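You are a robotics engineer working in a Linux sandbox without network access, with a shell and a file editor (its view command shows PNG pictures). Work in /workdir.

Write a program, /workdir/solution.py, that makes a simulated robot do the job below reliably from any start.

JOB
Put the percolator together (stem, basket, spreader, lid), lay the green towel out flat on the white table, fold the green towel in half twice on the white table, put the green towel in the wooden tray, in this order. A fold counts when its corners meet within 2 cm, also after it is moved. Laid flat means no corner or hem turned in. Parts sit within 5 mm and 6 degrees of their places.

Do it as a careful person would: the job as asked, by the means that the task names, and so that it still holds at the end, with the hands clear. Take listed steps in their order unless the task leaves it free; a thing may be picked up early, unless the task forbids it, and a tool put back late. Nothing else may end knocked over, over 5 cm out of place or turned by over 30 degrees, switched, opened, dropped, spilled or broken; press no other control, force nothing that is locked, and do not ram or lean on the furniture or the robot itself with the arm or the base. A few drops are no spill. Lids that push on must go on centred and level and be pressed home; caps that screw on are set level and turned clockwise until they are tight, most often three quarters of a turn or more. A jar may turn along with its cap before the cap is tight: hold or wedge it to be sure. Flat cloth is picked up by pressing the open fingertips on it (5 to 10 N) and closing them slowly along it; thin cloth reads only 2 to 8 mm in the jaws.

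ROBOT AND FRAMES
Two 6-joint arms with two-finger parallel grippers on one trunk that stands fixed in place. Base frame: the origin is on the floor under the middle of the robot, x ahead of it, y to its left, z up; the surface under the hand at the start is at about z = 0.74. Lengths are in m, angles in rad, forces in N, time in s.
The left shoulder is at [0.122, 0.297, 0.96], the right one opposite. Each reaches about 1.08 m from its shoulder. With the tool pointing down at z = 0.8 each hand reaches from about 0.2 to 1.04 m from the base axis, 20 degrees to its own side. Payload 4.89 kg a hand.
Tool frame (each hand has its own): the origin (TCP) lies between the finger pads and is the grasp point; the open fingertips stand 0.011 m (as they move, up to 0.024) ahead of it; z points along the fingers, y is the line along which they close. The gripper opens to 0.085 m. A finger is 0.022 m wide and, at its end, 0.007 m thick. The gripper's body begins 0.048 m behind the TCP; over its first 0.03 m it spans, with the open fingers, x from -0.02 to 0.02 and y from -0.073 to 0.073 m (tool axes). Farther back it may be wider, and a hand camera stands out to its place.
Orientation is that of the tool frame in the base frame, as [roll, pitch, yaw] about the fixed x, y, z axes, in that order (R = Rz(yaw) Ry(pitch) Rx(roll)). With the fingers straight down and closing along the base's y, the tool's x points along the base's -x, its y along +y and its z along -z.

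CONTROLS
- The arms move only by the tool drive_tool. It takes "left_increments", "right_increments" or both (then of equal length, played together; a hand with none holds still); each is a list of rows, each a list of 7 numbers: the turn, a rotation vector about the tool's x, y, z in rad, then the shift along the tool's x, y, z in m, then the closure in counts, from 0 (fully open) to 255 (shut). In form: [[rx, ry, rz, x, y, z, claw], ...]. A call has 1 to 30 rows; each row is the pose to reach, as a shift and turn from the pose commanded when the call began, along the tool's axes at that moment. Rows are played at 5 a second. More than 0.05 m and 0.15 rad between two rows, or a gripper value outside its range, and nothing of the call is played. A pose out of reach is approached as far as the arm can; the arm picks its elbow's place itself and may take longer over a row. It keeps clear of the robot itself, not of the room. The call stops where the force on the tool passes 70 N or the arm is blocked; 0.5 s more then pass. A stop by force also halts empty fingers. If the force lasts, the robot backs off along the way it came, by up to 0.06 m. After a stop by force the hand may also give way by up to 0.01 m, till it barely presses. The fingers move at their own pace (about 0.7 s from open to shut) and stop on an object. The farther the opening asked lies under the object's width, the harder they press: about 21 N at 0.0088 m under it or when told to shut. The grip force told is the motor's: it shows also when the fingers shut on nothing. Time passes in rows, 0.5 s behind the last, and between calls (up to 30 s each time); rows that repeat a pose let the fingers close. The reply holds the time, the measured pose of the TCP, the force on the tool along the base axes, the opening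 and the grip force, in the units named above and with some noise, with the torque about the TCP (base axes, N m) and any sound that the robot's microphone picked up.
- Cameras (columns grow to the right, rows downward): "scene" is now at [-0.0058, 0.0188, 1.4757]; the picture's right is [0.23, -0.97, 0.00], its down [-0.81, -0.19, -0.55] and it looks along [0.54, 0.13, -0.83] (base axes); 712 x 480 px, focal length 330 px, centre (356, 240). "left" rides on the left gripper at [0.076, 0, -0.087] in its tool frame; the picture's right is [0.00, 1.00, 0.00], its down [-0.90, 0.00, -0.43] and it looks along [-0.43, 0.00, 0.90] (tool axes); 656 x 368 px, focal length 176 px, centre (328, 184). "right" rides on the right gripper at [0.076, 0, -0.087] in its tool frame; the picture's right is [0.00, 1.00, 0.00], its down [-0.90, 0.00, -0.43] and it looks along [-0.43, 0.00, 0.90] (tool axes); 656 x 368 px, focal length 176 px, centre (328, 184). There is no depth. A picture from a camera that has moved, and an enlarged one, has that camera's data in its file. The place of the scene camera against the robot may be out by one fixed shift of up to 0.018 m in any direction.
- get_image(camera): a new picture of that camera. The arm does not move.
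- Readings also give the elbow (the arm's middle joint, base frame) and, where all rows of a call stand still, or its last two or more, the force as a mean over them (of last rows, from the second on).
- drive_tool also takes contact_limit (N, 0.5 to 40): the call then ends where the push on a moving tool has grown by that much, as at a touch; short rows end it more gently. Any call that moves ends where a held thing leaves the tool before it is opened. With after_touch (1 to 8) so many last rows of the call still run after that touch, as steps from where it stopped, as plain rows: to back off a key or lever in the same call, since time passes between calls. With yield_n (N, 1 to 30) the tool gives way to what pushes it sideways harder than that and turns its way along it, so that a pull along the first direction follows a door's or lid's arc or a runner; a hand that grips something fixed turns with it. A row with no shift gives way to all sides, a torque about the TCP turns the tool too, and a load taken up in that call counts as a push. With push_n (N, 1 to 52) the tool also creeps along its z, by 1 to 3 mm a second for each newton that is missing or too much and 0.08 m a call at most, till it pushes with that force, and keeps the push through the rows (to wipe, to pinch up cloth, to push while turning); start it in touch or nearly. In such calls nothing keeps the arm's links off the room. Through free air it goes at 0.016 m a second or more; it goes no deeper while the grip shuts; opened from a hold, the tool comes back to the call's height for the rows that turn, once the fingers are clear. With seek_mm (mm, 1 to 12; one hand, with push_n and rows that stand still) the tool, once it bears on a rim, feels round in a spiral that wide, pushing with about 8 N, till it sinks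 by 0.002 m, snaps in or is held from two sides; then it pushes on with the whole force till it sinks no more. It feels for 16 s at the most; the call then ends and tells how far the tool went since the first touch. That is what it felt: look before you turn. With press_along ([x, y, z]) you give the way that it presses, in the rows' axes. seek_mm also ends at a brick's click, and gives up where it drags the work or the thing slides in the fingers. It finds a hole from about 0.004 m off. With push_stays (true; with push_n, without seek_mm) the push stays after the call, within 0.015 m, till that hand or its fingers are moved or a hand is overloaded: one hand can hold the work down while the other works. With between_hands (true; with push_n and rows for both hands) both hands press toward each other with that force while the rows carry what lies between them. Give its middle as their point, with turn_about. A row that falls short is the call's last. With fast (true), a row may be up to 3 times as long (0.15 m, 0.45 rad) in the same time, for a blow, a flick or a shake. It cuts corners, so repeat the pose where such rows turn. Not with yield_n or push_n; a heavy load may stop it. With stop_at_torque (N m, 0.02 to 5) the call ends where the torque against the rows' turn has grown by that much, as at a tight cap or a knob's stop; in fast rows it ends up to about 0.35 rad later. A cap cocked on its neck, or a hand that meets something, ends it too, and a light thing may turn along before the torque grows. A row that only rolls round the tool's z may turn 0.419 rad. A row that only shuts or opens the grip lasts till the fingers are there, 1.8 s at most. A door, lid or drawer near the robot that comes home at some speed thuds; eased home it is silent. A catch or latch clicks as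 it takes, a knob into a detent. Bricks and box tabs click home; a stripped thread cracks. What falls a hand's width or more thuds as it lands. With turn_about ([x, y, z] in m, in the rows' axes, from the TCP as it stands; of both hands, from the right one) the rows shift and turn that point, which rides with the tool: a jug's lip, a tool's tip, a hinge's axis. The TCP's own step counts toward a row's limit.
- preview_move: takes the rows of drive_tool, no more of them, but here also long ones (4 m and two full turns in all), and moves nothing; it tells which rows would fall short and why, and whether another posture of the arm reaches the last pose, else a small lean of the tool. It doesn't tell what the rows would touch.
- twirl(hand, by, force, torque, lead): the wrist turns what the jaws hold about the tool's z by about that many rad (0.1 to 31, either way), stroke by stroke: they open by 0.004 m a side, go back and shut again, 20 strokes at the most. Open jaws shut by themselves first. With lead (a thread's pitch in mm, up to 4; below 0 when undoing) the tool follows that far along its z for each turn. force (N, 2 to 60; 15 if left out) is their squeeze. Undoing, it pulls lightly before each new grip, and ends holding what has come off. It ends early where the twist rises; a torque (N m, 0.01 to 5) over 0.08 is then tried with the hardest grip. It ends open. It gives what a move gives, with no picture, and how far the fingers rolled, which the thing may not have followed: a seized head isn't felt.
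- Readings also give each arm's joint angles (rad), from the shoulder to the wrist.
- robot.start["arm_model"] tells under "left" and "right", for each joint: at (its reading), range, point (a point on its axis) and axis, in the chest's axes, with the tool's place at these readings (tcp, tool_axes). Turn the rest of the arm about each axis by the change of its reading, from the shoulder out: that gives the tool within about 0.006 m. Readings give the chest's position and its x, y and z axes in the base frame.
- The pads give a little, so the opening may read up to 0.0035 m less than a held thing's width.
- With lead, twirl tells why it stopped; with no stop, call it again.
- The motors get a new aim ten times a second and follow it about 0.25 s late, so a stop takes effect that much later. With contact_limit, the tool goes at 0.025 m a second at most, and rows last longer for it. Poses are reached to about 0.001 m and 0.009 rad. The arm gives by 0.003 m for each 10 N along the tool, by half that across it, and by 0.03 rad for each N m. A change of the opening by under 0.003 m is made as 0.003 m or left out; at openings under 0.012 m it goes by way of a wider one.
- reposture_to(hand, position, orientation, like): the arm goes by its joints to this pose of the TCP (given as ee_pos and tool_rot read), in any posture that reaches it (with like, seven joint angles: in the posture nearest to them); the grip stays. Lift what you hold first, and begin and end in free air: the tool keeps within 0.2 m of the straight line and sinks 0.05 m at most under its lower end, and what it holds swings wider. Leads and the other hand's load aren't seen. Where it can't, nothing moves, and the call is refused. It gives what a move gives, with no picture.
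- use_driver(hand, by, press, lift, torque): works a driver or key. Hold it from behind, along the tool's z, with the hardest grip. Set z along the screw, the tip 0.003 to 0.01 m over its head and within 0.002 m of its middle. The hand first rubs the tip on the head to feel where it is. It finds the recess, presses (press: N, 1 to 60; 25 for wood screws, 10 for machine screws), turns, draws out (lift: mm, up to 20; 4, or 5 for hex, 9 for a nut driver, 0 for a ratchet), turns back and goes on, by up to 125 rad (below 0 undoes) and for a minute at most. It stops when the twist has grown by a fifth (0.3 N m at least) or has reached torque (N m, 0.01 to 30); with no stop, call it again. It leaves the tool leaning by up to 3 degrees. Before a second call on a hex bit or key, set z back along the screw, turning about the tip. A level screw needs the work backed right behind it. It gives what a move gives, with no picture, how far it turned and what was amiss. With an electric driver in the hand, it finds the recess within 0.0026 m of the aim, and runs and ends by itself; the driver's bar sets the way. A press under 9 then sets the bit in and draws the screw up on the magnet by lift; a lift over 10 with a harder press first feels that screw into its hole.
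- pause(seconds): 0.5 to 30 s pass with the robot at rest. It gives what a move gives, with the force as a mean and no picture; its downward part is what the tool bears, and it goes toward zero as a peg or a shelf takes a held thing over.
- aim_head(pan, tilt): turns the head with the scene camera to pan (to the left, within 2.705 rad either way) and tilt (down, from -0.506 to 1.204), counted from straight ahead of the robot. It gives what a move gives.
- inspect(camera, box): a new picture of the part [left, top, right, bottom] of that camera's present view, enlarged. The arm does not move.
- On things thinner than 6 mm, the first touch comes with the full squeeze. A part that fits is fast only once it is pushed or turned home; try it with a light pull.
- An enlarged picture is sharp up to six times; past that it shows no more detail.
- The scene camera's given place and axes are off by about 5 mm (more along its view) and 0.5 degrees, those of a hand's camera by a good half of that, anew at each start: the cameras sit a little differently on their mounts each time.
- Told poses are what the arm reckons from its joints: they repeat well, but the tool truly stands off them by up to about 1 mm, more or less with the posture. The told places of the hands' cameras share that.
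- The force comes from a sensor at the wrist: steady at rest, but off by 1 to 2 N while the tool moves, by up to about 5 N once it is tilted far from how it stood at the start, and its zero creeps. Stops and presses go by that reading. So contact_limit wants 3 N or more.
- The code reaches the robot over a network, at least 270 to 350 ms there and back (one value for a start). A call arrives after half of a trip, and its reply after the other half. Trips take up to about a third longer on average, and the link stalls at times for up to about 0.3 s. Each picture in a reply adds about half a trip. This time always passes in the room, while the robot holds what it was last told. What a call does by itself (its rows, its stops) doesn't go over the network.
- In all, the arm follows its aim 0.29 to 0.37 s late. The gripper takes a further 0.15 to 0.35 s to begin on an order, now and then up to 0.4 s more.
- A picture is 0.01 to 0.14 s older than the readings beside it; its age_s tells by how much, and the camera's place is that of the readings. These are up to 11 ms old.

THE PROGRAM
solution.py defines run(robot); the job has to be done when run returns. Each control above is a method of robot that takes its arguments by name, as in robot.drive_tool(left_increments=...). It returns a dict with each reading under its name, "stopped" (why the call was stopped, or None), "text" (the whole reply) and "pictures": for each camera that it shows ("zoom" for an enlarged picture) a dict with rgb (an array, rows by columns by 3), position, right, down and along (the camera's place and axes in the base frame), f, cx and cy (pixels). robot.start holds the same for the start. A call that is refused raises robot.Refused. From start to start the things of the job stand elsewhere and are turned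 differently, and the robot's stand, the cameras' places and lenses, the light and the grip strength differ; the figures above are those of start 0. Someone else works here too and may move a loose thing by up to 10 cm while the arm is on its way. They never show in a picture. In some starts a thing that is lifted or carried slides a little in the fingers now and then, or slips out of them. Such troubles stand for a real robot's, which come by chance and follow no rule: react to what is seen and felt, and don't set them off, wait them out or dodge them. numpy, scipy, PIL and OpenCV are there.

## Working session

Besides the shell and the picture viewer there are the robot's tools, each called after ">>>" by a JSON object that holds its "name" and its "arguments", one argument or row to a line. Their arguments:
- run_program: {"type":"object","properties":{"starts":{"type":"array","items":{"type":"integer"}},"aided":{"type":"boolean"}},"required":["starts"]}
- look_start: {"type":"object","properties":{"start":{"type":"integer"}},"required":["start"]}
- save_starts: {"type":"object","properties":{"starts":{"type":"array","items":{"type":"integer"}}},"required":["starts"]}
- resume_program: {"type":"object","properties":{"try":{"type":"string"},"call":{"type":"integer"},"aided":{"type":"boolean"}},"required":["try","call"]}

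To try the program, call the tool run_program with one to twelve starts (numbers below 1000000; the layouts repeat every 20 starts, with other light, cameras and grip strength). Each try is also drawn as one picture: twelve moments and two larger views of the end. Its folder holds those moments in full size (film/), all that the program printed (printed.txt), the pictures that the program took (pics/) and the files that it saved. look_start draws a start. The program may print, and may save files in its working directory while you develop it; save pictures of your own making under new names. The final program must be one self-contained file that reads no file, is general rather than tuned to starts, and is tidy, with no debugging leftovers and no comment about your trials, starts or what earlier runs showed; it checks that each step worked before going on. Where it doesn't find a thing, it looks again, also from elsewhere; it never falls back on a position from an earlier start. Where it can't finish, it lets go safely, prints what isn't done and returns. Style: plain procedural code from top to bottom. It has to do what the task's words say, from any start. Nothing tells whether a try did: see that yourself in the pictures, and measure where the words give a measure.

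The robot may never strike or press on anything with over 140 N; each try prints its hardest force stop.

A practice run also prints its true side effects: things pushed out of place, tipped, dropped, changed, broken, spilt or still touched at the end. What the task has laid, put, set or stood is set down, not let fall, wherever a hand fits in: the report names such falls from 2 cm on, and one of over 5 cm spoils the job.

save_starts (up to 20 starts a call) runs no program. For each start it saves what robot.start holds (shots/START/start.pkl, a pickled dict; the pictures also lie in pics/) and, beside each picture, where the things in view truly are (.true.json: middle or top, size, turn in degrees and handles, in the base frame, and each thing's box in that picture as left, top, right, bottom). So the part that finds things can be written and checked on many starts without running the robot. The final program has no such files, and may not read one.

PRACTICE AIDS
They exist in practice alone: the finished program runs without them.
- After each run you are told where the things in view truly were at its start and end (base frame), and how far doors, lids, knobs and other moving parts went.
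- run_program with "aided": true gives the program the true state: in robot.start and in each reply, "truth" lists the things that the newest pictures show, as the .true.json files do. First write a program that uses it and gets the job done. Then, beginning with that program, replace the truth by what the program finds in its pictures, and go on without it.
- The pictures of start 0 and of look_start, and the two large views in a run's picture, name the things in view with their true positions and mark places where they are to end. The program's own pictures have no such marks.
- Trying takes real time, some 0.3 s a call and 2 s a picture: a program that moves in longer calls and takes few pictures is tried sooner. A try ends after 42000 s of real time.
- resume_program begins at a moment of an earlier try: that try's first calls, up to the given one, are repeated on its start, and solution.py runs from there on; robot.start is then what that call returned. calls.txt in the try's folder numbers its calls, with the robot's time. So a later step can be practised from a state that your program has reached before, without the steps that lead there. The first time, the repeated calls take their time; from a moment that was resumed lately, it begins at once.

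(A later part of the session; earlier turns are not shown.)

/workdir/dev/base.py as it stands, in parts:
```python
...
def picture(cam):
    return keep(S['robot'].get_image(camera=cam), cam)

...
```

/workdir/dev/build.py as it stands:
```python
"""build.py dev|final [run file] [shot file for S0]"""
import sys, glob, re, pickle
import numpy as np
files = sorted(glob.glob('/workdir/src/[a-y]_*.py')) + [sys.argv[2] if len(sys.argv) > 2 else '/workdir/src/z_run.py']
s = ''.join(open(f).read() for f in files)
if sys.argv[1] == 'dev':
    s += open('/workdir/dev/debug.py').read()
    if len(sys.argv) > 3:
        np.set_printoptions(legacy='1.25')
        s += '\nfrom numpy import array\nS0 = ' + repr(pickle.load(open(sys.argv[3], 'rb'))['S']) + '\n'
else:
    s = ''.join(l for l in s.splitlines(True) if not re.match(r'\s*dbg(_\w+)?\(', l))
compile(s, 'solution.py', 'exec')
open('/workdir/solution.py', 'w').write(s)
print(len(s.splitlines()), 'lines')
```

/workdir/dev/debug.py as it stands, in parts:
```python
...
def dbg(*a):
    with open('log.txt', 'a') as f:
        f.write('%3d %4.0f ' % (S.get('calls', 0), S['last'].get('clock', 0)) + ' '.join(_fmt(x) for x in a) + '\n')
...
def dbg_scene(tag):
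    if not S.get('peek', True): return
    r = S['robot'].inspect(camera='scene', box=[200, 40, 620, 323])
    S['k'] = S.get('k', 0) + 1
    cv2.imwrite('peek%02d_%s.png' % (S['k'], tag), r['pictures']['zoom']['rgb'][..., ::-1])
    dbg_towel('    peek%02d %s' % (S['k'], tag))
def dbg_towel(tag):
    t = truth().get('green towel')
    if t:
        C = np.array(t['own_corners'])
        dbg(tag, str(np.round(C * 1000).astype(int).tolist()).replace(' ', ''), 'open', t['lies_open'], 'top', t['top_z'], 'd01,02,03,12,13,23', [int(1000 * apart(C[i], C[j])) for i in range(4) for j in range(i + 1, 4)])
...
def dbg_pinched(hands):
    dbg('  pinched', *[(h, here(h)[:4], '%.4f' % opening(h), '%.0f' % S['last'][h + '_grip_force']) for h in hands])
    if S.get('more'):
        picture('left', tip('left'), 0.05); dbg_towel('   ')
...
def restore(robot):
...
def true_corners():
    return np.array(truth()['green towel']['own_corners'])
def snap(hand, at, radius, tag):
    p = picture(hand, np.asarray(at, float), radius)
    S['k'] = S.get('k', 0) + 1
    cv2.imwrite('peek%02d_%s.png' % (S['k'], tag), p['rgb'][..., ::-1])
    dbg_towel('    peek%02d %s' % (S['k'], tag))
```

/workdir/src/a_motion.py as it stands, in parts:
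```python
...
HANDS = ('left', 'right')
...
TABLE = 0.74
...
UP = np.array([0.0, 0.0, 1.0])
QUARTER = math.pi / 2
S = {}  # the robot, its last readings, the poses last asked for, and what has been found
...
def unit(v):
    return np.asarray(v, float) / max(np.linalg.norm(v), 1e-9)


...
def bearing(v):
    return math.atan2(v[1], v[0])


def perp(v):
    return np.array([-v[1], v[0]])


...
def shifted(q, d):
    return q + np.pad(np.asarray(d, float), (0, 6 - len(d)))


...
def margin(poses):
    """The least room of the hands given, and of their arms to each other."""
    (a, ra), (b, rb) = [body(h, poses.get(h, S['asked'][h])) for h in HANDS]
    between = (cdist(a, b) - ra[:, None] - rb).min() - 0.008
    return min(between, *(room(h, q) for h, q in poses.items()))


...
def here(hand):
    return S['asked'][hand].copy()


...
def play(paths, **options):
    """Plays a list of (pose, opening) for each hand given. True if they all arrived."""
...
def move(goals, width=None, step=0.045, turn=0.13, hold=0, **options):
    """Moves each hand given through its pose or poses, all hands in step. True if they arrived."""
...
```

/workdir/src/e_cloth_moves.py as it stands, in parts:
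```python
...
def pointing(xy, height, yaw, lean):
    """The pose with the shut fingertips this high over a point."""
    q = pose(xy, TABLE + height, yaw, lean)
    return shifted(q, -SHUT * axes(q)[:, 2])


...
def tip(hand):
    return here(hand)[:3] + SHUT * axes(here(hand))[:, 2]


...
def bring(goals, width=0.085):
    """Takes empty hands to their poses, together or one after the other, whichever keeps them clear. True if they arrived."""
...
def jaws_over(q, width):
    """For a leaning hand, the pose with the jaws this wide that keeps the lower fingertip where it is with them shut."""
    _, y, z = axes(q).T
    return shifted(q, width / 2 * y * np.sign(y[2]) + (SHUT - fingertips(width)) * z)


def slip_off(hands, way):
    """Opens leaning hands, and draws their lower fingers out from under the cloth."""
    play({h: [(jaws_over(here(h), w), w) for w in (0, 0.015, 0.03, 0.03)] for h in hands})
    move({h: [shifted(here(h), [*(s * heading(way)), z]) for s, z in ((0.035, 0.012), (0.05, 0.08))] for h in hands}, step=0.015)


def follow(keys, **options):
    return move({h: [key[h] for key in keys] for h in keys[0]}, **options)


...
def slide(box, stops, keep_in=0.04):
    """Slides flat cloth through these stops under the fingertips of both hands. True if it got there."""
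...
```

```bash
cd /workdir; cat src/b_seeing.py; cat src/d_cloth_seeing.py
```

```text
# ---------------------------------------------------------------- pictures

def project(pic, points):
    d = np.asarray(points, float) - pic['position']
    depth = np.maximum(d @ pic['along'], 0.01)
    return np.stack([pic['cx'] + pic['f'] * (d @ pic['right']) / depth, pic['cy'] + pic['f'] * (d @ pic['down']) / depth], -1)


def remounted(pic, mount):
    """The picture with its camera shifted and turned by a correction given in the camera's own axes."""
    A = np.array([pic['right'], pic['down'], pic['along']]).T
    right, down, along = (A @ Rot.from_rotvec(mount[3:]).as_matrix()).T
    return dict(pic, position=pic['position'] + A @ mount[:3], right=right, down=down, along=along)


def picture(hand, centre=None, radius=0.0):
    """A picture from a hand's camera: whole, or enlarged to what lies within radius of a point."""
    if centre is None:
        pic = S['robot'].get_image(camera=hand)['pictures'][hand]
    else:
        q, lens = measured(hand), S['lens'][hand]
        R, size = axes(q), np.array(lens['rgb'].shape[1::-1], float)
        camera = dict(lens, position=q[:3] + R @ lens['position'], **{k: R @ lens[k] for k in ('right', 'down', 'along')})
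        uv = project(camera, [centre + radius * np.append(heading(a), 0) for a in np.arange(12) * np.pi / 6])
        low, high = np.clip([uv.min(0), uv.max(0)], 0, size)
        half = size / 2 * np.clip(((high - low) / size).max(), 1 / 5, 0.99)
        middle = np.clip((low + high) / 2, half, size - half)
        pic = S['robot'].inspect(camera=hand, box=[int(v) for v in (*(middle - half), *(middle + half))])['pictures']['zoom']
    pic = remounted(dict(pic, position=np.asarray(pic['position'])), S['mount'][hand])
    dbg_picture(pic)
    return pic


def camera_over(hand, xy, z, yaw, free=room):
    """The pose that puts the hand's camera over a point, or as near to that as the arm has room for."""
    return within_reach(hand, pose(np.asarray(xy) + 0.076 * heading(yaw), z, yaw), free)


def sample(image, uv):
    uv = np.asarray(uv - 0.5, np.float32)
    return cv2.remap(image, uv[..., 0], uv[..., 1], cv2.INTER_LINEAR)


def open_view(pic, uv):
    """Which of these points lie in the picture and clear of the hand's own open fingers."""
    h, w = pic['rgb'].shape[:2]
    side, down = np.abs(uv[..., 0] - pic['cx']) / pic['f'], (uv[..., 1] - pic['cy']) / pic['f']
    hand = (down > 0.1) & (side < 0.55 + 1.25 * (down - 0.1)) & ((side > 0.27) | (down > 0.53))
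    return (uv[..., 0] > 1) & (uv[..., 0] < w - 1) & (uv[..., 1] > 1) & (uv[..., 1] < h - 1) & ~hand


def plan_view(pic, middle, size, cell, z, turn=0.0):
    """A picture laid onto a level plane, rows along heading(turn): its colours, what of it is seen, and each cell's place."""
    a, b = [(np.arange(n) - (n - 1) / 2) * cell for n in np.round(np.array(size) / cell).astype(int)]
    xy = middle + a[:, None, None] * heading(turn) + b[None, :, None] * perp(heading(turn))
    uv = np.clip(project(pic, np.dstack([xy, np.full(xy.shape[:2], z)])), -9, 9999)
    blur = max(0.4, 0.4 * pic['f'] * cell / (pic['position'][2] - z))
    return sample(cv2.GaussianBlur(pic['rgb'].astype(np.float32), (0, 0), blur), uv), open_view(pic, uv), xy


def mosaic(pics, middle, size, cell, z):
    """Maps of a level plane, mostly from the camera that looks most straight down: 'edges' (complex numbers that
    turn twice as fast as the edge does), 'tint' (greener than red, beside the table) and 'holes' (dark spots)."""
    maps, total = {'edges': 0, 'tint': 0, 'holes': 0}, 0.02
    for pic in pics:
        rgb, seen, xy = plan_view(pic, middle, size, cell, z)
        if not seen.any():
            continue
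        tone = np.log(rgb + 40)
        slope = (cv2.Sobel(tone, cv2.CV_32F, 0, 1) + 1j * cv2.Sobel(tone, cv2.CV_32F, 1, 0)) / 8
        slant = np.linalg.norm(xy - pic['position'][:2], axis=2) / (pic['position'][2] - z)
        weight = cv2.erode(seen.astype(np.uint8), np.ones((5, 5))) / (1 + slant ** 2) ** 3
        hue, grey = tone[..., 1] - tone[..., 0], cv2.blur(tone.mean(2), (3, 3))
        maps['edges'] += weight * (slope * slope).sum(2) / ((np.abs(slope) ** 2).sum(2) + 0.02 ** 2)
        maps['tint'] += weight * (hue - np.median(hue[seen]))
        maps['holes'] += weight * (cv2.morphologyEx(grey, cv2.MORPH_CLOSE, np.ones((7, 7))) - grey)
        total += weight
    return {'xy': xy, 'cell': cell, **{k: m / total for k, m in maps.items()}}


# ---------------------------------------------------------------- finding shapes by their edges
# A shape is its edges' points and tangents in its own frame. Its place is
# [x, y, z of its base, slope of its axis toward x, toward y, turn about the axis].

def circles(*rings):
    """The shape made of level circles, each given as (radius, height)."""
    points, tangents = [], []
    for radius, height in rings:
        a = np.linspace(0, 2 * np.pi, int(16 + 1600 * radius), endpoint=False)
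        points.append(np.stack([radius * np.cos(a), radius * np.sin(a), height + 0 * a], 1))
        tangents.append(np.stack([-np.sin(a), np.cos(a), 0 * a], 1))
    return np.concatenate(points), np.concatenate(tangents)


def rectangle(size):
    """The shape made of a level rectangle's sides, without their ends."""
    t, (x, y) = np.linspace(-0.45, 0.45, 60)[:, None], np.eye(3)[:2]
    sides = [(s * a * (a[:2] @ size) / 2 + t * b * (b[:2] @ size), b + 0 * t) for a, b in ((x, y), (y, x)) for s in (1, -1)]
    return tuple(np.concatenate(part) for part in zip(*sides))


def axes_at(place):
    z = unit([place[3], place[4], 1.0])
    x = unit(np.cross([0, 1, 0], z))
    return np.array([x, np.cross(z, x), z]).T @ Rot.from_euler('z', place[5]).as_matrix()


def shape_scores(maps, shape, turn=0.0):
    """For every cell of a mosaic, how well the shape centred there lies on the edges."""
    points, tangents = [(part[:, :2] @ [1, 1j]) * np.exp(1j * turn) for part in shape]
    cells = np.round(np.array([points.real, points.imag]) / maps['cell']).astype(int)
    n = np.abs(cells).max(1) + 3
    kernel = np.zeros(2 * n + 1, complex)
    np.add.at(kernel, tuple(cells + n[:, None]), -tangents.conj() ** 2 / len(points))
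    kernel = cv2.GaussianBlur(kernel.real, (0, 0), 0.7) + 1j * cv2.GaussianBlur(kernel.imag, (0, 0), 0.7)
    return fftconvolve(maps['edges'], kernel[::-1, ::-1], 'same').real


def find_rectangle(maps, size, turns, filled=None):
    """The best place and turn for a rectangle of this size, by its edges and by what fills it."""
    best, xy = {'score': -1.0}, maps['xy']
    for turn in turns:
        score = shape_scores(maps, rectangle(size), turn)
        if filled is not None:
            area = inset({'at': xy.mean((0, 1)), 'turn': turn, 'size': size}, xy) > 0
            score = (score + fftconvolve(filled, area / area.sum(), 'same')) / 2
        if score.max() > best['score']:
            best = {'score': score.max(), 'at': xy.reshape(-1, 2)[score.argmax()], 'turn': turn, 'size': np.array(size)}
    return best


def outline(pic, shape, place):
    """Where a shape's points lie in a picture, and the edges' normals there."""
    uv, ahead = [project(pic, place[:3] + points @ axes_at(place).T) for points in (shape[0], shape[0] + 1e-4 * shape[1])]
    return uv, (ahead - uv)[:, ::-1] * [1, -1] / np.linalg.norm(ahead - uv, axis=1, keepdims=True)


def nearest_edges(slopes, uv, normals, reach):
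    """The edge nearest to each point along its normal, and whether there is one within reach pixels."""
    t = np.arange(-reach - 1, reach + 1.01, 0.5)
    gx, gy = [sample(g, uv[:, None] + t[None, :, None] * normals[:, None]) for g in slopes]
    nx, ny = normals[:, 0, None, None], normals[:, 1, None, None]
    across, along = np.linalg.norm(gx * nx + gy * ny, axis=2), np.linalg.norm(gy * nx - gx * ny, axis=2)
    a, b, c = across[:, :-2], across[:, 1:-1], across[:, 2:]
    peak = (b >= a) & (b > c) & (b > 0.01) & (along[:, 1:-1] < 0.5 * b)
    i, k = np.arange(len(uv)), (peak * np.minimum(b, 0.06) * np.exp(-(t[1:-1] / (reach + 1)) ** 2)).argmax(1)
    a, b, c = a[i, k], b[i, k], c[i, k]
    return uv + (t[k + 1] + 0.25 * (c - a) / np.maximum(2 * b - a - c, 1e-6))[:, None] * normals, peak[i, k]


def fit_shape(shape, pic, slopes, place, slack):
    """Lays a shape onto the edges next to it. slack tells how far each number of its place may be out.
    Gives the place and the share of the shape's points that lie on an edge."""
    spread = np.diag(np.pad(slack, (0, 6 - len(slack))))[np.flatnonzero(slack)]
    change = np.zeros(len(spread))
    for reach in (5, 3, 2, 2):
        uv, normals = outline(pic, shape, place + change @ spread)
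        edges, found = nearest_edges(slopes, uv, normals, reach)

        def misses(x):
            gaps = ((outline(pic, shape, place + x @ spread)[0] - edges) * normals).sum(1)
            return np.concatenate([gaps[found], 0.5 * x])
        best = least_squares(misses, change, loss='cauchy', f_scale=0.3 * reach, max_nfev=12)
        change = best.x
    return place + change @ spread, (np.abs(best.fun[:-len(change)]) < 0.8).sum() / len(uv)


def find_shape(shape, pic, guesses, span, slack):
    """Searches a picture for a shape within span (level, upright) of some guesses at its place, and fits it."""
    tone = np.log(cv2.GaussianBlur(pic['rgb'].astype(np.float32), (0, 0), 0.9) + 40)
    gx, gy = slopes = [cv2.Sobel(tone, cv2.CV_32F, dx, 1 - dx, scale=1 / 8) for dx in (1, 0)]
    strength = (gx * gx + gy * gy).sum(2) + 0.02 ** 2
    field = cv2.GaussianBlur(np.dstack([(gx * gx - gy * gy).sum(2) / strength, 2 * (gx * gy).sum(2) / strength]), (0, 0), 1.2)
    step = 3 * apart(pic['position'], guesses[0][:3] + shape[0].mean(0)) / pic['f']
    level, upright = [np.arange(-(s // d), s // d + 1) * d for s, d in zip(span, (step, 2.5 * step))]
    shifts = np.stack(np.meshgrid(level, level, upright), -1).reshape(-1, 3)
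    starts = []
    for guess in guesses:
        nx, ny = outline(pic, shape, guess)[1].T
        points = guess[:3] + shape[0] @ axes_at(guess).T
        scores = np.concatenate([(sample(field, project(pic, points + part[:, None])) * np.stack([nx * nx - ny * ny, 2 * nx * ny], 1)).sum((1, 2))
                                 for part in np.array_split(shifts, len(shifts) // 4000 + 1)])
        starts += [(scores[k], shifted(guess, shifts[k])) for k in np.argsort(scores)[-2:]]
    starts = sorted(starts, key=lambda s: -s[0])[:5]
    return max((fit_shape(shape, pic, slopes, start, slack) for _, start in starts), key=lambda fit: fit[1])


def calibrate(hand, shape, place, radius, views, prepare=dict):
    """Finds how the hand's camera truly sits, from views of a level shape of known height. Gives the shape's place."""
    seen = []
    for offset, z, yaw in views:
        move({hand: camera_over(hand, place[:2] + offset, z, yaw)}, width=0.085)
        pic = prepare(picture(hand, place[:3] + shape[0].mean(0), radius))
        found, share = find_shape(shape, pic, [place], (0.014, 0.015), [0.01, 0.01, 0.01, 0.02, 0.02, 0.03])
        dbg('  view', found - place, share)
        if share > 0.45:
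            seen.append((pic, *outline(pic, shape, found)))
    if len(seen) < len(views) - 1:
        return None
    spread = np.diag([0.01, 0.01, 0, 0, 0, 0.03] + [0.003] * 3 + [0.006] * 3)[[0, 1, *range(5, 12)]]

    def misses(x):
        change = x @ spread
        gaps = [((outline(remounted(pic, change[6:]), shape, place + change[:6])[0] - uv) * normals).sum(1) for pic, uv, normals in seen]
        return np.concatenate([*(g * 2 / math.sqrt(len(g)) for g in gaps), 0.7 * x])
    best = least_squares(misses, np.zeros(len(spread)))
    miss = math.sqrt((best.fun[:-len(spread)] ** 2).sum() / len(seen)) / 2
    dbg('calibrated', hand, best.x @ spread, miss)
    if miss > 2:
        return None
    S['mount'][hand] = S['mount'][hand] + (best.x @ spread)[6:]
    return place + (best.x @ spread)[:6]


# ---------------------------------------------------------------- the table, the draining board and the tray

TABLE_SIZE, BOARD_SIZE, TRAY_SIZE = (0.82, 1.27), (0.35, 0.25), (0.3, 0.225)
BOARD, TRAY_RIM = TABLE + 0.009, TABLE + 0.028
ANY_TURN = np.radians(np.arange(-90, 90, 3))


def wood_only(pic):
    """The picture with wood in one even shade and all else in another."""
    tone = np.log(cv2.GaussianBlur(pic['rgb'].astype(np.float32), (0, 0), 0.6) + 20)
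    hue = tone[..., 0] - tone[..., 1]
    wood = np.clip((hue - np.median(hue[tone[..., 1] > np.percentile(tone[..., 1], 70)])) / 0.16 - 0.15, 0, 1)
    return dict(pic, rgb=np.dstack([120 + 40 * wood] * 3))


def find_furniture():
    """Finds the table, the draining board and the tray in the pictures from high above. True if all are there."""
    pics = [remounted(pic, S['mount'][hand]) for hand, pic in S['survey']]
    maps = mosaic(pics, np.array([0.7, 0.1]), (1.4, 2.0), 0.005, TABLE)
    S['table'] = find_rectangle(maps, TABLE_SIZE, np.radians(np.arange(-8, 8.1)))
    maps = mosaic(pics, S['table']['at'], TABLE_SIZE, 0.004, BOARD)
    S['board'] = find_rectangle(maps, BOARD_SIZE, ANY_TURN, maps['tint'] > 0.04)
    maps = mosaic(pics, S['table']['at'], TABLE_SIZE, 0.004, TRAY_RIM)
    S['tray'] = find_rectangle(maps, TRAY_SIZE, ANY_TURN, maps['tint'] < -0.1)
    dbg_furniture()
    return S['table']['score'] > 0.25 and S['board']['score'] > 0.45 and S['tray']['score'] > 0.6


def survey():
    """Looks over the whole table, and trues the right hand's camera on the tray's rim."""
    S['survey'] = []
    for x in (0.47, 0.62, 0.36):
        move({h: [at_height(here(h), max(here(h)[2], 1.1)), pose((x, y), 1.2)] for h, y in zip(HANDS, (0.35, -0.2))}, width=0.085)
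        S['survey'] += [(h, picture(h)) for h in HANDS]
        if find_furniture():
            break
    else:
        raise Unfinished('the table, the draining board and the tray were not all found')
    views = [((-0.04, 0.0), 1.12, 0), ((0.0, 0.05), 0.98, -QUARTER), ((-0.03, 0.0), 0.98, 0), ((0.0, -0.05), 0.98, QUARTER), ((0.06, 0.0), 1.04, 1.6 * QUARTER)]
    calibrate('right', rectangle(TRAY_SIZE), np.array([*S['tray']['at'], TRAY_RIM, 0, 0, S['tray']['turn']]), 0.2, views, wood_only)


# ---------------------------------------------------------------- seeing the towel
# The towel is checked. Along two of its hems runs the edge of a green stripe; the other two are white.

LONG, SHORT, PERIOD, STRIPE = 0.459, 0.301, 0.04, 0.017
GREEN_HEM, WHITE_HEM = -0.003, 0.02  # from such a hem to the middle of the nearest stripe
CELL = 0.002


def clear_of_things(xy):
    """How far points lie inside the bare part of the table."""
    return np.minimum(inset(S['table'], xy), -np.maximum(inset(S['board'], xy), inset(S['tray'], xy)))


def dye_map(pics, z=TABLE + 0.002):
    """A map of the towel's dye, each cell from the camera most nearly over it: 0 for white, 0.6 in a stripe, 1 where stripes cross."""
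    dye, slant = 0.0, np.inf
    for pic in pics:
        rgb, seen, xy = plan_view(pic, S['table']['at'], TABLE_SIZE, CELL, z)
        seen &= inset(S['board'], xy) < -0.008
        r, g, b = np.log(rgb + 6).transpose(2, 0, 1)
        hue = 1.6 * g - r - 0.6 * b
        hue = np.maximum(seen * (hue - np.median(hue[seen] if seen.any() else hue)), -0.03).astype(np.float32)
        ground = cv2.blur(cv2.morphologyEx(cv2.blur(hue, (5, 5)), cv2.MORPH_OPEN, np.ones((27, 27))), (15, 15))
        here_slant = np.where(seen, np.linalg.norm(xy - pic['position'][:2], axis=2), np.inf)
        dye, slant = np.where(here_slant < slant, hue - ground, dye), np.minimum(here_slant, slant)
    full = max(0.4, np.percentile(dye[dye > 0.1], 90)) if np.any(dye > 0.1) else 1.0
    dye = np.interp(dye / full, [0.06, 0.18, 0.35, 0.85], [0, 0.6, 0.7, 1]).astype(np.float32)
    _, patch = cv2.connectedComponents(cv2.dilate((dye > 0.4).astype(np.uint8), np.ones((11, 11))))
    crossings = np.bincount(patch[dye > 0.9], minlength=patch.max() + 1)
    dye *= crossings[patch] > max(30, 0.1 * crossings.max())
    covered = cv2.morphologyEx((dye > 0.35).astype(np.uint8), cv2.MORPH_CLOSE, cv2.getStructuringElement(cv2.MORPH_ELLIPSE, (19, 19)))
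    return {'dye': dye, 'known': np.isfinite(slant), 'xy': xy, 'points': xy[dye > 0.45], 'spread': covered.sum() * CELL ** 2 / (LONG * SHORT)}


def dye_at(cloth, xy, layer='dye'):
    return sample(np.asarray(cloth[layer], np.float32), ((xy - cloth['xy'][0, 0]) / CELL + 0.5)[..., ::-1])


def weave(a, b, firsts):
    """The dye at distances a and b inside two hems."""
    sa, sb = [np.clip((STRIPE / 2 - np.abs((t - first + PERIOD / 2) % PERIOD - PERIOD / 2)) / 0.004 + 0.5, 0, 1) for t, first in zip((a, b), firsts)]
    return (np.clip(np.minimum(a, b) / 0.004 + 0.5, 0, 1) * (0.6 * (sa + sb) - 0.2 * sa * sb)).astype(np.float32)


def find_corners(cloth, least=0.55):
    """Corners that lie open on the table, best first. Seen from a corner, the cloth lies left of its first hem."""
    points = cloth['points']
    if len(points) < 20:
        return []
    t = np.arange(-14, 29) * CELL
    a, b = np.meshgrid(t, t, indexing='ij')
    weight = (np.exp(-(a * a + b * b) / (2 * 0.03 ** 2)) * np.where(np.minimum(a, b) < 0, 2, 1)).astype(np.float32)
    models = [weave(a, b, (i, j)) for i in (GREEN_HEM, WHITE_HEM) for j in (GREEN_HEM, WHITE_HEM)]
    rough = []
    for turn in np.radians(np.arange(0, 360, 6)):
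        U = np.array([heading(turn), perp(heading(turn))])
        spans = [np.arange(along.min() - 0.06, along.max() + 0.07, CELL) for along in (points @ U.T).T]
        grid = np.dstack(np.meshgrid(*spans, indexing='ij')) @ U
        dye = dye_at(cloth, grid)
        power = cv2.matchTemplate(dye * dye, weight, cv2.TM_CCORR)
        for kind, model in enumerate(models):
            score = (2 * cv2.matchTemplate(dye, weight * model, cv2.TM_CCORR) - power) / (weight * model ** 2).sum()
            rows, cols = np.nonzero((score == cv2.dilate(score, np.ones((15, 15)))) & (score > 0.25))
            rough += [(score[r, c], kind, grid[r + 14, c + 14], turn) for r, c in zip(rows, cols)]
    tried, found = [], []
    for rigid, kind, at, turn in sorted(rough, key=lambda r: -r[0]):
        if len(tried) < 30 and all(k != kind or apart(at, p) > 0.012 for k, p in tried):
            tried.append((kind, at))
            scale = np.sqrt(weight / (weight * models[kind] ** 2).sum())

            def misses(x):
                u, v = x[4] * heading(x[2]), x[5] * heading(x[3])
                gaps = scale * (dye_at(cloth, at + 0.03 * x[:2] + a[..., None] * u + b[..., None] * v) - models[kind])
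                return np.append(gaps, 0.35 * np.array([x[3] - x[2] - QUARTER, x[4] - 1, x[5] - 1, 2 * max(0, x[4] - 1), 2 * max(0, x[5] - 1)]))
            best = least_squares(lambda x: misses(x + [-1, -1, turn - 1, turn + QUARTER - 1, 0, 0]), np.ones(6), diff_step=0.02, max_nfev=12)
            x = best.x + [-1, -1, turn - 1, turn + QUARTER - 1, 0, 0]
            found.append({'at': at + 0.03 * x[:2], 'hems': [heading(x[2]), heading(x[3])], 'score': 0.6 * (1 - 2 * best.cost) + 0.4 * rigid, 'fit': rigid, 'kind': kind})
    corners = []
    for corner in sorted(found, key=lambda c: -c['score']):
        seen = dye_at(cloth, corner['at'] + 0.015 * np.mgrid[-1:2, -1:2].T, 'known').mean() > 0.85
        if seen and corner['score'] > least and all(apart(corner['at'], c['at']) > 0.035 for c in corners):
            corners.append(corner)
    return corners


def far_tip(cloth, origin):
    """The cloth's farthest end from a point, told like a corner; for where no corner lies open."""
    points = cloth['points']
    end = points[np.linalg.norm(points - origin, axis=1).argmax()]
    inward = bearing(points[np.linalg.norm(points - end, axis=1) < 0.06].mean(0) - end)
    return {'at': end, 'hems': [heading(inward - 0.4), heading(inward + 0.4)], 'score': 0.5}


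def open_hems(corners):
    """The pairs of corners with a whole hem between them, each with that hem's length."""
    pairs = [(a, b, b['at'] - a['at']) for a in corners for b in corners]
    return [(a, b, size) for a, b, d in pairs for size in (LONG, SHORT)
            if -0.045 < np.linalg.norm(d) - size < 0.015 and min(a['hems'][0] @ unit(d), -b['hems'][1] @ unit(d)) > 0.92]


def soft(image, width):
    return cv2.GaussianBlur(np.asarray(image, np.float32), (0, 0), width / CELL)


def fit_sheet(cloth):
    """Lays the whole towel's weave onto the map. Gives its rectangle, with its 'rim' (the hems, counter-clockwise and a long
    one first, as twenty points each from the corner on) and the 'flaws' at these points: over 1 where something is turned in."""
    a, b = np.meshgrid(*[np.arange(-0.02, size + 0.021, CELL) for size in (LONG, SHORT)], indexing='ij')
    within = np.clip(np.minimum(LONG - a, SHORT - b) / 0.004 + 0.5, 0, 1).astype(np.float32)
    middle, _, rough = cv2.minAreaRect(cloth['points'].astype(np.float32))
    wide = np.dstack(np.meshgrid(*[np.arange(-0.08, size + 0.081, CELL) - size / 2 for size in (LONG, SHORT)], indexing='ij'))
    models, best = [within * weave(a, b, (i, j)) for i in (GREEN_HEM, LONG - GREEN_HEM) for j in (GREEN_HEM, SHORT - GREEN_HEM)], (-1,)
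    for turn in np.radians(rough + np.add.outer([0, 90], np.arange(-12, 13, 2))).ravel():
        U = np.array([heading(turn), perp(heading(turn))])
        grid = middle + 0.985 * wide @ U
        for model in models:
            _, score, _, (col, row) = cv2.minMaxLoc(cv2.matchTemplate(dye_at(cloth, grid), model, cv2.TM_CCOEFF_NORMED))
            best = max(best, (score, model, U, grid[row:row + a.shape[0], col:col + a.shape[1]]), key=lambda t: t[0])
    _, model, U, place = best
    slopes = np.gradient(soft(model, 0.004), CELL)
    for width in np.geomspace(0.07, 0.018, 16):
        gap = soft(model - dye_at(cloth, place), 0.004)
        place = place + np.dstack([soft(g * gap, width) / (soft(g * g, width) + 60) for g in slopes]) @ U
    dye = dye_at(cloth, place)
    found = np.minimum(cv2.dilate(dye, np.ones((3, 3))), model)
    ends = np.array([[0, 0], [LONG, 0], [LONG, SHORT], [0, SHORT]])
    rim = ends[:, None] + np.linspace(0, 1, 21)[:-1, None] * (np.roll(ends, -1, 0) - ends)[:, None]
    cells = ((rim + 0.02) / CELL + 0.5)[..., ::-1]
    tips, hems = [sample(1 - (soft(found, width) + 0.005) / (soft(model, width) + 0.005), cells) for width in (0.006, 0.011)]
    rim = sample(place.astype(np.float32), cells)
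    short = np.array([LONG, SHORT] * 2) - np.linalg.norm(np.roll(rim[:, 0], -1, 0) - rim[:, 0], axis=1)
    flaws = np.maximum(hems / 0.55, np.maximum(short, np.roll(short, 1))[:, None] / 0.034 * (np.arange(20) == 0))
    flaws[:, 0] = np.maximum(flaws[:, 0], tips[:, 0] / 0.42)
    dbg_sheet(rim, tips, hems, short)
    return {'at': rim[::2, 10].mean(0), 'turn': bearing(rim[2, 10] - rim[0, 10]) - QUARTER, 'size': np.array([LONG, SHORT]), 'rim': rim, 'flaws': flaws}
```

```bash
cd /workdir; cat src/f_flatten.py; cat dev/r1.py; cat dev/sub.py; cat dev/plan.py; cat dev/zoom.py; cat dev/layouts.py
```

```text
# ---------------------------------------------------------------- laying the towel flat

INSET_ALONG, INSET_ACROSS = 0.032, 0.011  # where a corner is pinched: along one hem, and in from it


def find_work_place():
    """Notes the middle of the bare lane between the board and the tray."""
    edges = [S[k]['at'][1] - side * np.abs(heading(S[k]['turn'])[::-1]) @ S[k]['size'] / 2 for k, side in (('board', 1), ('tray', -1))]
    S['middle'] = np.array([max(0.55, S['table']['at'][0] - 0.15), np.mean(edges)])


def look_at_towel(height=0.002):
    """The dye map from both hands' cameras, side by side over the work place."""
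    for z, radius in ((1.1, 0.22), (1.2, 0.5)):
        spots = {h: S['middle'] + [0.03, SIDE[h] * 0.12] for h in HANDS}
        bring({h: camera_over(h, spots[h], z, SIDE[h] * QUARTER) for h in HANDS})
        cloth = dye_map([picture(h, np.append(spots[h] + [0, SIDE[h] * 0.04], TABLE), radius) for h in HANDS], TABLE + height)
        if len(cloth['points']) > 1500:
            return cloth
    raise Unfinished('the towel was not found on the table')


def still_there(hand, cloth, xy):
    """Whether the cloth under the hand still lies as it did in the map."""
    now = dye_map([picture(hand, np.append(xy, TABLE), 0.1)])
    patch = xy + np.mgrid[-0.06:0.06:41j, -0.06:0.06:41j].T
    seen = (dye_at(now, patch, 'known') > 0.99) & (dye_at(cloth, patch, 'known') > 0.99)
    new = dye_at(now, patch)[seen]
    alike = max((new * old).sum() / (0.5 * (new * new + old * old).sum() + 1e-6) for old in (dye_at(cloth, patch + d)[seen] for d in 0.003 * np.mgrid[-1:2, -1:2].reshape(2, -1).T))
    dbg('  still there', alike, seen.mean())
    return alike > 0.75


def corner_pinches(hand, corner, held):
    """The poses for pinching a corner so that it can hang by this hem: the jaws close along the other one."""
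    along, across = corner['hems'][1 - held], corner['hems'][held]
    xy = corner['at'] + INSET_ALONG * along + INSET_ACROSS * across
    yaws = wrap(bearing(along) + QUARTER * np.array([-1, 1]))
    return [reaching(hand, xy, 0.005, yaw, 0.14) for yaw in yaws]


def fit_for(poses):
    """How well these pinching poses can be reached: zero at best."""
    clear = min(clear_of_things(q[:2]) for q in poses.values())
    return 20 * min(0, margin(poses) - 0.015) + 10 * np.clip(clear - 0.035, -0.03, 0) - 0.02 * sum(abs(q[3] - SIDE[h] * 0.5) for h, q in poses.items())


def take_hold(poses, cloth=None, pinches=((0.045, 7), (0.06, 10)), thick=0.0012):
    """Pinches at these poses; with a map, only if the cloth still lies so. True if the hands then hold cloth."""
    for width, *press in pinches:
        if not bring({h: at_height(q, TABLE + 0.11) for h, q in poses.items()}):
            return False
        if cloth and not all(still_there(h, cloth, q[:2]) for h, q in poses.items()):
            return False
        pinch(poses, width, *press)
        move({h: shifted(here(h), 0.012 * UP) for h in poses})
        dbg_pinched(poses)
        poses, cloth = {h: q for h, q in poses.items() if opening(h) < thick}, None
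        if not poses:
            return True
        move({h: here(h) for h in poses}, width=width, hold=1)
    return False


def other(hand):
    return HANDS[hand == 'left']


def trail_out(hand, way):
    """Lets the towel hang from one hand, and draws it out on the table for the other one."""
    base = np.array([0.06, -0.42 * SIDE[hand]])

    def wish(middles, way):
        far = [np.linalg.norm(middles + s * heading(way) - base, axis=1) for s in (-0.25, 0.0)]
        return 10 * np.maximum(0, np.maximum(*far) - 0.82) + 10 * np.maximum(0, 0.36 - far[0]) + 0.3 * (1 - SIDE[hand] * math.sin(way))
    return lay([present_hold([hand], way)], 0.5, 0.2, wish, 0.015)


def in_the_middle(middles, way):
    return 0.5 * np.linalg.norm(middles - S['middle'], axis=1) + 0.1 * abs(math.sin(way)) + 0.1 * math.cos(way) + 0.1


def hang_out(outward):
    """With a corner in each hand, draws the towel taut and lays it down. outward gives each hand's yaw counted
    from its corner's point. Gives the way that it was laid, or None."""
    line = unit(tip('left')[:2] - tip('right')[:2])
    hold = present_hold(HANDS, bearing(line) - QUARTER)
    hold['hands'] = {h: (beside, yaw + np.clip(wrap(bearing(SIDE[h] * line) + outward[h] - here(h)[3]), -0.8, 0.8)) for h, (beside, yaw) in hold['hands'].items()}
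    hold, span = stretch(hold)
    if not has_cloth(*HANDS):
        return None
    return lay([hold, reverse(hold)], (LONG if span < 0.32 else SHORT) - 0.045, span + 0.03, in_the_middle)


def open_by_corners(cloth, corners):
    """Takes the towel hand over hand. Drawn out by any point, it trails a corner; laid down by these two, it trails that corner's neighbours.
    Gives the way that it was last laid, or None."""
    corners = corners[:3] + [far_tip(cloth, S['middle'] + 0.5 * heading(a)) for a in np.arange(4) * QUARTER]
    tries = [(h, c, q) for h in HANDS for c in corners for held in (0, 1) for q in corner_pinches(h, c, held)]
    hand, corner, q = max(tries, key=lambda t: t[1]['score'] + fit_for({t[0]: t[2]}) + 0.05 * SIDE[t[0]] * (t[2][1] - S['middle'][1]))
    park(other(hand))
    outward = {hand: q[3] - bearing(-sum(corner['hems']))}
    way = trail_out(hand, bearing(-sum(corner['hems']))) if take_hold({hand: q}) else None
    for last in (False, True):
        if way is None:
            return None
        held, hand = tip(hand)[:2], other(hand)
        spot = (held + tip(hand)[:2]) / 2 - 0.16 * heading(way) if last else held - 0.36 * heading(way)
        if last:
            open_out({hand: heading(way)}, 0.045)
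        bring({hand: camera_over(hand, spot, 1.1, SIDE[hand] * QUARTER, room_beside)})
        cloth = dye_map([picture(hand, np.append(spot, TABLE), 0.24)])
        if len(cloth['points']) < 500:
            return None
        end = far_tip(cloth, spot + 2 * heading(way) if last else held)
        corners = [c for c in find_corners(cloth) if apart(c['at'], end['at']) < 0.025 or last and (held - c['at']) @ heading(way) > 0.1 and apart(c['at'], held) > 0.19]
        dbg_corners(cloth, corners + [end])
        tries = [(c, q) for c in corners + [end] for q in corner_pinches(hand, c, int(np.argmax(c['hems'] @ (held - c['at']))))]
        corner, q = max(tries, key=lambda t: t[0]['score'] + fit_for({hand: t[1]}))
        outward[hand] = q[3] - bearing(-sum(corner['hems']))
        way = hang_out(outward) if take_hold({hand: q}) else None
    if way is not None:
        open_out({h: heading(way) for h in HANDS}, 0.045)
    return way


def spread_out(cloth):
    """Lays the towel down anew, by the corners of a hem if one lies open. Gives the way that it was laid, or None."""
    corners, tries = find_corners(cloth), []
    dbg_corners(cloth, corners)
    for a, b, size in open_hems(corners):
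        for ends in (HANDS, HANDS[::-1]):
            tries += [(min(a['score'], b['score']) + fit_for(dict(zip(ends, (qa, qb)))), dict(zip(ends, (qa, qb))), size, bearing(b['at'] - a['at']) - QUARTER)
                      for qa in corner_pinches(ends[0], a, 0) for qb in corner_pinches(ends[1], b, 1)]
    worth, poses, size, way = max(tries, key=lambda t: t[0], default=(0, 0, 0, 0))
    dbg('  by hem', worth, size, way)
    if worth < 0.5 or cloth['spread'] < 0.58:
        return open_by_corners(cloth, corners)
    if not take_hold(poses, cloth):
        return None
    hold = present_hold(HANDS, way)
    hold['hands'] = {h: (math.copysign(size / 2 - INSET_ACROSS - 0.006, beside), np.pi * (yaw // np.pi) + QUARTER) for h, (beside, yaw) in hold['hands'].items()}
    way = lay([hold], LONG + SHORT - size - 0.048, size, in_the_middle)
    if way is not None:
        open_out({h: heading(way) for h in HANDS}, 0.045)
    return way


def comb(sheet, way, overhang):
    """Slides the hem that faces this way out over the table's edge and back, which opens what is turned under."""
    side = round((way - sheet['turn']) / QUARTER)
    turn = sheet['turn'] + wrap(S['table']['turn'] + np.pi - sheet['turn'] - side * QUARTER)
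    edge = S['middle'] - [inset(dict(S['table'], size=[TABLE_SIZE[0], 9]), S['middle']), 0]
    out = edge + [sheet['size'][side % 2] / 2 - overhang, 0]
    if abs(turn - sheet['turn']) > 0.3:
        sheet = shift(sheet, S['middle'], turn, 0.05)
    if sheet:
        slide(sheet, [[*S['middle'], turn], [*out, turn], [*S['middle'], turn]], 0.045)


def smooth(sheet):
    """Strokes each corner outward, so that a tip that is turned over or stands up is laid down."""
    corners = sheet['rim'][:, 0]
    for i, corner in enumerate(corners):
        out = unit(unit(corner - corners[i - 1]) + unit(corner - corners[i - 3]))
        yaws = wrap(bearing(out) + QUARTER * np.array([-1, 1]))
        hand, yaw = max(((h, yaw) for h in HANDS for yaw in yaws), key=lambda t: min(room(t[0], pose(corner, TABLE + SHUT, t[1])), 0.05) + 0.02 * SIDE[t[0]] * out[1] - 0.002 * abs(t[1]))
        stroke = [(-0.045, 0.02), (-0.04, 0.003), (0.02, 0.003), (0.02, 0.05)]
        if sheet['flaws'][i, 0] > 1:
            stroke[:0] = [(-0.055, 0.02), (-0.05, 0.003), (-0.02, 0.003), (-0.005, 0.008), (0.015, 0.008), (0.015, 0.03)]
        keys = [reaching(hand, corner + s * out, height, yaw, 0.14) for s, height in stroke]
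        if min(room_beside(hand, q) for q in keys) < 0.03:
            park(other(hand))
        if min(room_beside(hand, q) for q in keys) > 0 and clear_of_things(corner + 0.02 * out) > 0.02 and bring({hand: at_height(keys[0], TABLE + 0.08)}, 0.0):
            move({hand: keys}, step=0.012)
            dbg_scene('smoothed')


def lay_flat():
    """Works on the towel till it lies flat with nothing turned in. Gives its map and its rectangle."""
    laid, smoothed = None, False
    for attempt in range(9):
        cloth = look_at_towel()
        dbg('LOOK', attempt, '#%d' % S['n'], 'spread', cloth['spread'])
        sheet = fit_sheet(cloth)
        if cloth['spread'] < (0.88 if laid is None else 0.7):
            laid, smoothed = spread_out(cloth), False
            put_down()
        elif laid is not None:
            comb(sheet, laid, 0.06 if cloth['spread'] > 0.9 else 0.13)
            laid = None
        elif not smoothed:
            smooth(sheet)
            smoothed = True
        elif sheet['flaws'].max() > 1:
            flaws = sheet['flaws'] * (sheet['flaws'] > 1)
            ways = sheet['turn'] + QUARTER * np.arange(-1, 3)
            comb(sheet, ways[np.argmax(flaws.sum(1) + np.roll(flaws[:, 0], -1) - 0.3 * np.cos(ways))], 0.06)
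            smoothed = False
        else:
            return cloth, sheet
    raise Unfinished('the towel does not lie flat')


def run(robot):
    begin(robot)
    survey()
    park('right')
    assemble()
    find_work_place()
    variant = int(1000 * robot.start['right_ee_pos'][0]) % 2
    dbg('middle', S['middle'], 'variant', variant)
    FOLDS[1]['pinches'] = ((0.052, 12, (12, 2)[variant]), (0.06, 14))
    state = lay_flat()
    dbg_towel('FLAT')
    for how in FOLDS:
        state = state and fold(*state, how)
        S['more'] = True
    dbg('RESULT', state and put_away(*state))
def sub(f,*pairs):
    s=open(f).read()
    for a,b in zip(pairs[::2],pairs[1::2]):
        assert a in s,(f,a)
        s=s.replace(a,b)
    open(f,'w').write(s)
def redef(f,name,text):
    import re
    s=open(f).read(); a=s.index('def %s('%name); m=re.search(r'\n\n\n',s[a:]); b=a+m.end() if m else len(s)
    open(f,'w').write(s[:a]+((text.strip('\n')+('\n\n\n' if m else '\n')) if text else '')+s[b:])
"""plan.py out.png scale  run:shotA+shotB ...   top views from shots"""
exec(open('/workdir/dev/env.py').read())
import sys, os
def topview(files, cell=float(os.environ.get('CELL',0.0011)), size=(0.54,0.54)):
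    pics=[shot(f) for f in files]
    t=S['truth'].get('green towel'); C=np.array(t['own_corners'])[:,:2] if t else None
    mid=np.array([0.6,S['table']['at'][1]+0.0]) if C is None else (C.min(0)+C.max(0))/2
    out=0; sl=np.inf
    for p in pics:
        rgb,seen,xy=plan_view(p,mid,size,cell,TABLE+0.002)
        s=np.where(seen,np.linalg.norm(xy-p['position'][:2],axis=2),np.inf)
        out=np.where((s<sl)[...,None],rgb,out); sl=np.minimum(s,sl)
    im=np.ascontiguousarray(np.clip(out,0,255).astype(np.uint8)[::-1,::-1])
    f=lambda q:(int(round((xy[-1,-1,1]-q[1])/cell)),int(round((xy[-1,-1,0]-q[0])/cell)))
    if C is not None:
        for i,c in enumerate(C):
            cv2.circle(im,f(c),3,(255,0,0),1); cv2.putText(im,str(i),tuple(np.add(f(c),(5,-5)).tolist()),0,0.45,(255,0,0),1)
    cv2.putText(im,'/'.join(files[0].split('/')[-2:]),(3,12),0,0.4,(0,0,160),1)
    return im,f,pics
def files_of(a):
    r,s=a.split(':'); d=glob.glob('/workdir/runs/%s*'%r.replace('_','_start'))[0] if '_' not in r else '/workdir/runs/'+r.replace('_','_start')
    return ['%s/shot%03d.pkl'%(d,int(k)) for k in s.split('+')]
def grid(ims,cols):
    while len(ims)%cols: ims.append(0*ims[0])
    return np.vstack([np.hstack(ims[i:i+cols]) for i in range(0,len(ims),cols)])
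if __name__=='__main__':
    ims=[topview(files_of(a))[0] for a in sys.argv[2:]]
    cv2.imwrite(sys.argv[1],grid(ims,min(int(os.environ.get('COLS',3)),len(ims)))[...,::-1])
"""zoom.py out.png size cx,cy run:shots ..."""
import sys
src=open('/workdir/dev/plan.py').read().split("if __name__")[0].replace("mid=np.array([0.6,S['table']['at'][1]+0.0]) if C is None else (C.min(0)+C.max(0))/2","mid=np.array(t['centre'][:2])")
exec(src)
size=float(sys.argv[2])
ims=[topview(files_of(a),size/520,(size,size))[0] for a in sys.argv[3:]]
cv2.imwrite(sys.argv[1],grid(ims,min(int(os.environ.get('COLS',3)),len(ims)))[...,::-1])
import json,glob,numpy as np
def things(s):
    d={}
    for f in sorted(glob.glob(f'/workdir/shots/{s}/pics/*.true.json')):
        t=json.load(open(f)); t=t['things'] if isinstance(t,dict) else t
        d.update({o['name']:o for o in t})
    return d
if __name__=='__main__':
  for s in range(20):
    d=things(s)
    T=d['white table']; W=d.get('wooden tray') or d.get('linen tray')
    tc=T.get('centre') or T.get('top')
    if W is None: print(s,tc,'no tray seen'); continue
    c=np.array((W.get('centre') or W.get('top'))[:2]); a=np.radians(W['yaw']+90)
    u=np.array([np.cos(a),np.sin(a)]); v=np.array([-u[1],u[0]])
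    L=c-0.11*u+0.06*v; R=c+0.06*u+0.06*v
    print(s, 'table',tc[:2],'tray',c,round(np.degrees(a)),'left %.2f right %.2f'%(np.linalg.norm(L-[0.06,0.42]),np.linalg.norm(R-[0.06,-0.42])), 'pot', d.get('percolator pot',{}).get('centre'), 'towel', d.get('green towel',{}).get('centre'))
```

```bash
cd /workdir; cat > dev/r3.py <<'EOF'


def run(robot):
    restore(robot)
    slide({'at': np.array([0.551, 0.041]), 'turn': 0.0, 'size': np.array([0.297, 0.224])}, [[0.62, 0.041, 0.0]], 0.03)
    picture('left', np.append(S['middle'], TABLE), 0.1)
    C = true_corners()[:, :2]
    dbg_towel('start')
    near, far = C[2:].mean(0), C[:2].mean(0)
    u = unit(far - near); v = perp(u); way = bearing(u)
    inside, deep, lean = 0.013, 0.02, 0.82
    b0 = near + inside * u - (0.223 - 0.018) * v
    qb = pointing(b0, 0.006, way + np.pi, 0.8 * v)
    closing = [(shifted(jaws_over(qb, x), -0.7 * x * v), x) for x in (0.036, 0.029, 0.022, 0.015, 0, 0)]
    before = closing[0][0]
    def qa(s, into, w, z=0.0075):
        return jaws_over(pointing(near - s * v + into * u, z, way - QUARTER, lean * u), w)
    def qB(ahead, into, z):
        return pointing(b0 + ahead * v + into * u, z, way + np.pi, 0.8 * v)
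    def both(a, w, b, n):
        a0, b0_, w0 = here('left'), here('right'), S['width']['left']
        return play({'left': [(a0 + t * (a - a0), w0 + t * (w - w0)) for t in np.arange(1, n + 1) / n], 'right': [(b0_ + t * (b - b0_), 0) for t in np.arange(1, n + 1) / n]})
    bring({'left': qa(0.13, -0.008, 0.05, 0.05), 'right': shifted(before, 0.05 * UP)}, 0.036)
    move({'right': shifted(before, 0.008 * UP)}, step=0.03)
    move({'right': shifted(before, -0.004 * UP)}, step=0.002, contact_limit=3)
    play({'right': [(shifted(q, (here('right')[2] - before[2] + 0.001) * UP), x) for q, x in closing]})
    both(qa(0.13, -0.008, 0.05), 0.05, here('right'), 3)
    both(here('left'), 0.05, qB(0.035, 0.015, 0.085), 5)
    snap('left', tip('left'), 0.06, 'before')
    both(qa(0.13, deep + 0.005, 0.05), 0.05, here('right'), 3)
    dbg('margin', margin({h: here(h) for h in HANDS}), S['last']['left_force'], S['last']['right_force'])
    snap('left', tip('left'), 0.06, 'in')
    for s, w, ahead, into, z in ((0.1, 0.04, 0.018, 0.008, 0.06), (0.06, 0.03, 0.005, 0.004, 0.03), (0.022, 0.025, 0.004, 0.003, 0.025)):
        both(qa(s, deep + 0.003, w), w, qB(ahead, into, z), 4)
        snap('left', tip('left'), 0.06, 'at')
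    play({'left': [(qa(0.022, deep + 0.003, x), x) for x in (0.02, 0.015, 0, 0)]})
    dbg_pinched(HANDS)
    snap('left', tip('left'), 0.06, 'shut')
    starts = {h: tip(h)[:2] for h in HANDS}
    ends = {'left': far - 0.018 * u - 0.022 * v, 'right': far - inside * u - 0.205 * v}
    top = {'left': 0.147 - 0.02, 'right': 0.147 - inside}
    def key(t, k, z=0):
        return {'left': pointing(starts['left'] + t * (ends['left'] - starts['left']), k * top['left'] + z, way - QUARTER, (lean - 1.2 * t) * u),
                'right': pointing(starts['right'] + t * (ends['right'] - starts['right']), k * top['right'] + z, way + np.pi * (1 - t), 0.8 * v)}
    keys = [key(0.2, 0.5), key(0.42, 0.94), key(0.5, 1), key(0.85, 0.3, 0.015), key(1, 0, 0.015)]
    dbg([margin(k) for k in keys])
    follow(keys[:3], step=0.02)
    dbg_scene('top')
    follow(keys[3:], step=0.02, hold=1)
    snap('left', tip('left'), 0.06, 'down')
    slip_off(['left'], way)
    snap('left', np.append(far, TABLE), 0.06, 'off')
    slip_off(['right'], bearing(-v))
    dbg_scene('end')
EOF
python3 dev/build.py dev dev/r3.py runs/047_start31/shot027.pkl
```

```text
1652 lines
```

>>> {"name": "resume_program", "arguments": {
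  "try": "063_start31",
  "call": 169,
  "aided": true
}}

```text
start 31: the program ran to its end; ended at 442 s after 38 calls; force stops 0; side effects: none; picture: runs/069_start31/film.png
truly, at the start (base frame, m): pump stem middle [0.588, 0.564, 0.811], turned 146.0 degrees; coffee basket middle [0.442, 0.565, 0.769], turned -5.0 degrees; spreader disc middle [0.322, 0.584, 0.755], turned 170.0 degrees; percolator lid middle [0.329, 0.338, 0.767], turned 93.0 degrees; green towel middle [0.491, 0.155, 0.757], its own corners [[0.467, 0.282, 0.741], [0.403, 0.184, 0.741], [0.571, 0.094, 0.741], [0.537, 0.273, 0.741]], 31% lying open; white table top [0.625, 0.045, 0.74], turned -90.0 degrees; linen tray top [0.472, -0.373, 0.745], turned -104.0 degrees; percolator pot middle [0.495, 0.385, 0.814], turned -90.0 degrees; draining board middle [0.425, 0.445, 0.744], turned -90.0 degrees
truly, at the end (base frame, m): pump stem middle [0.588, 0.564, 0.811], turned 146.0 degrees; coffee basket middle [0.442, 0.565, 0.769], turned -5.0 degrees; spreader disc middle [0.322, 0.584, 0.755], turned 170.0 degrees; percolator lid middle [0.329, 0.338, 0.767], turned 93.0 degrees; green towel middle [0.699, 0.048, 0.744], its own corners [[0.779, 0.146, 0.744], [0.776, 0.147, 0.741], [0.771, 0.158, 0.751], [0.769, 0.159, 0.749]], 26% lying open; white table top [0.625, 0.045, 0.74], turned -90.0 degrees; linen tray top [0.472, -0.373, 0.745], turned -104.0 degrees; wooden tray middle [0.472, -0.373, 0.754], turned -104.0 degrees; percolator pot middle [0.495, 0.385, 0.814], turned -90.0 degrees
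```

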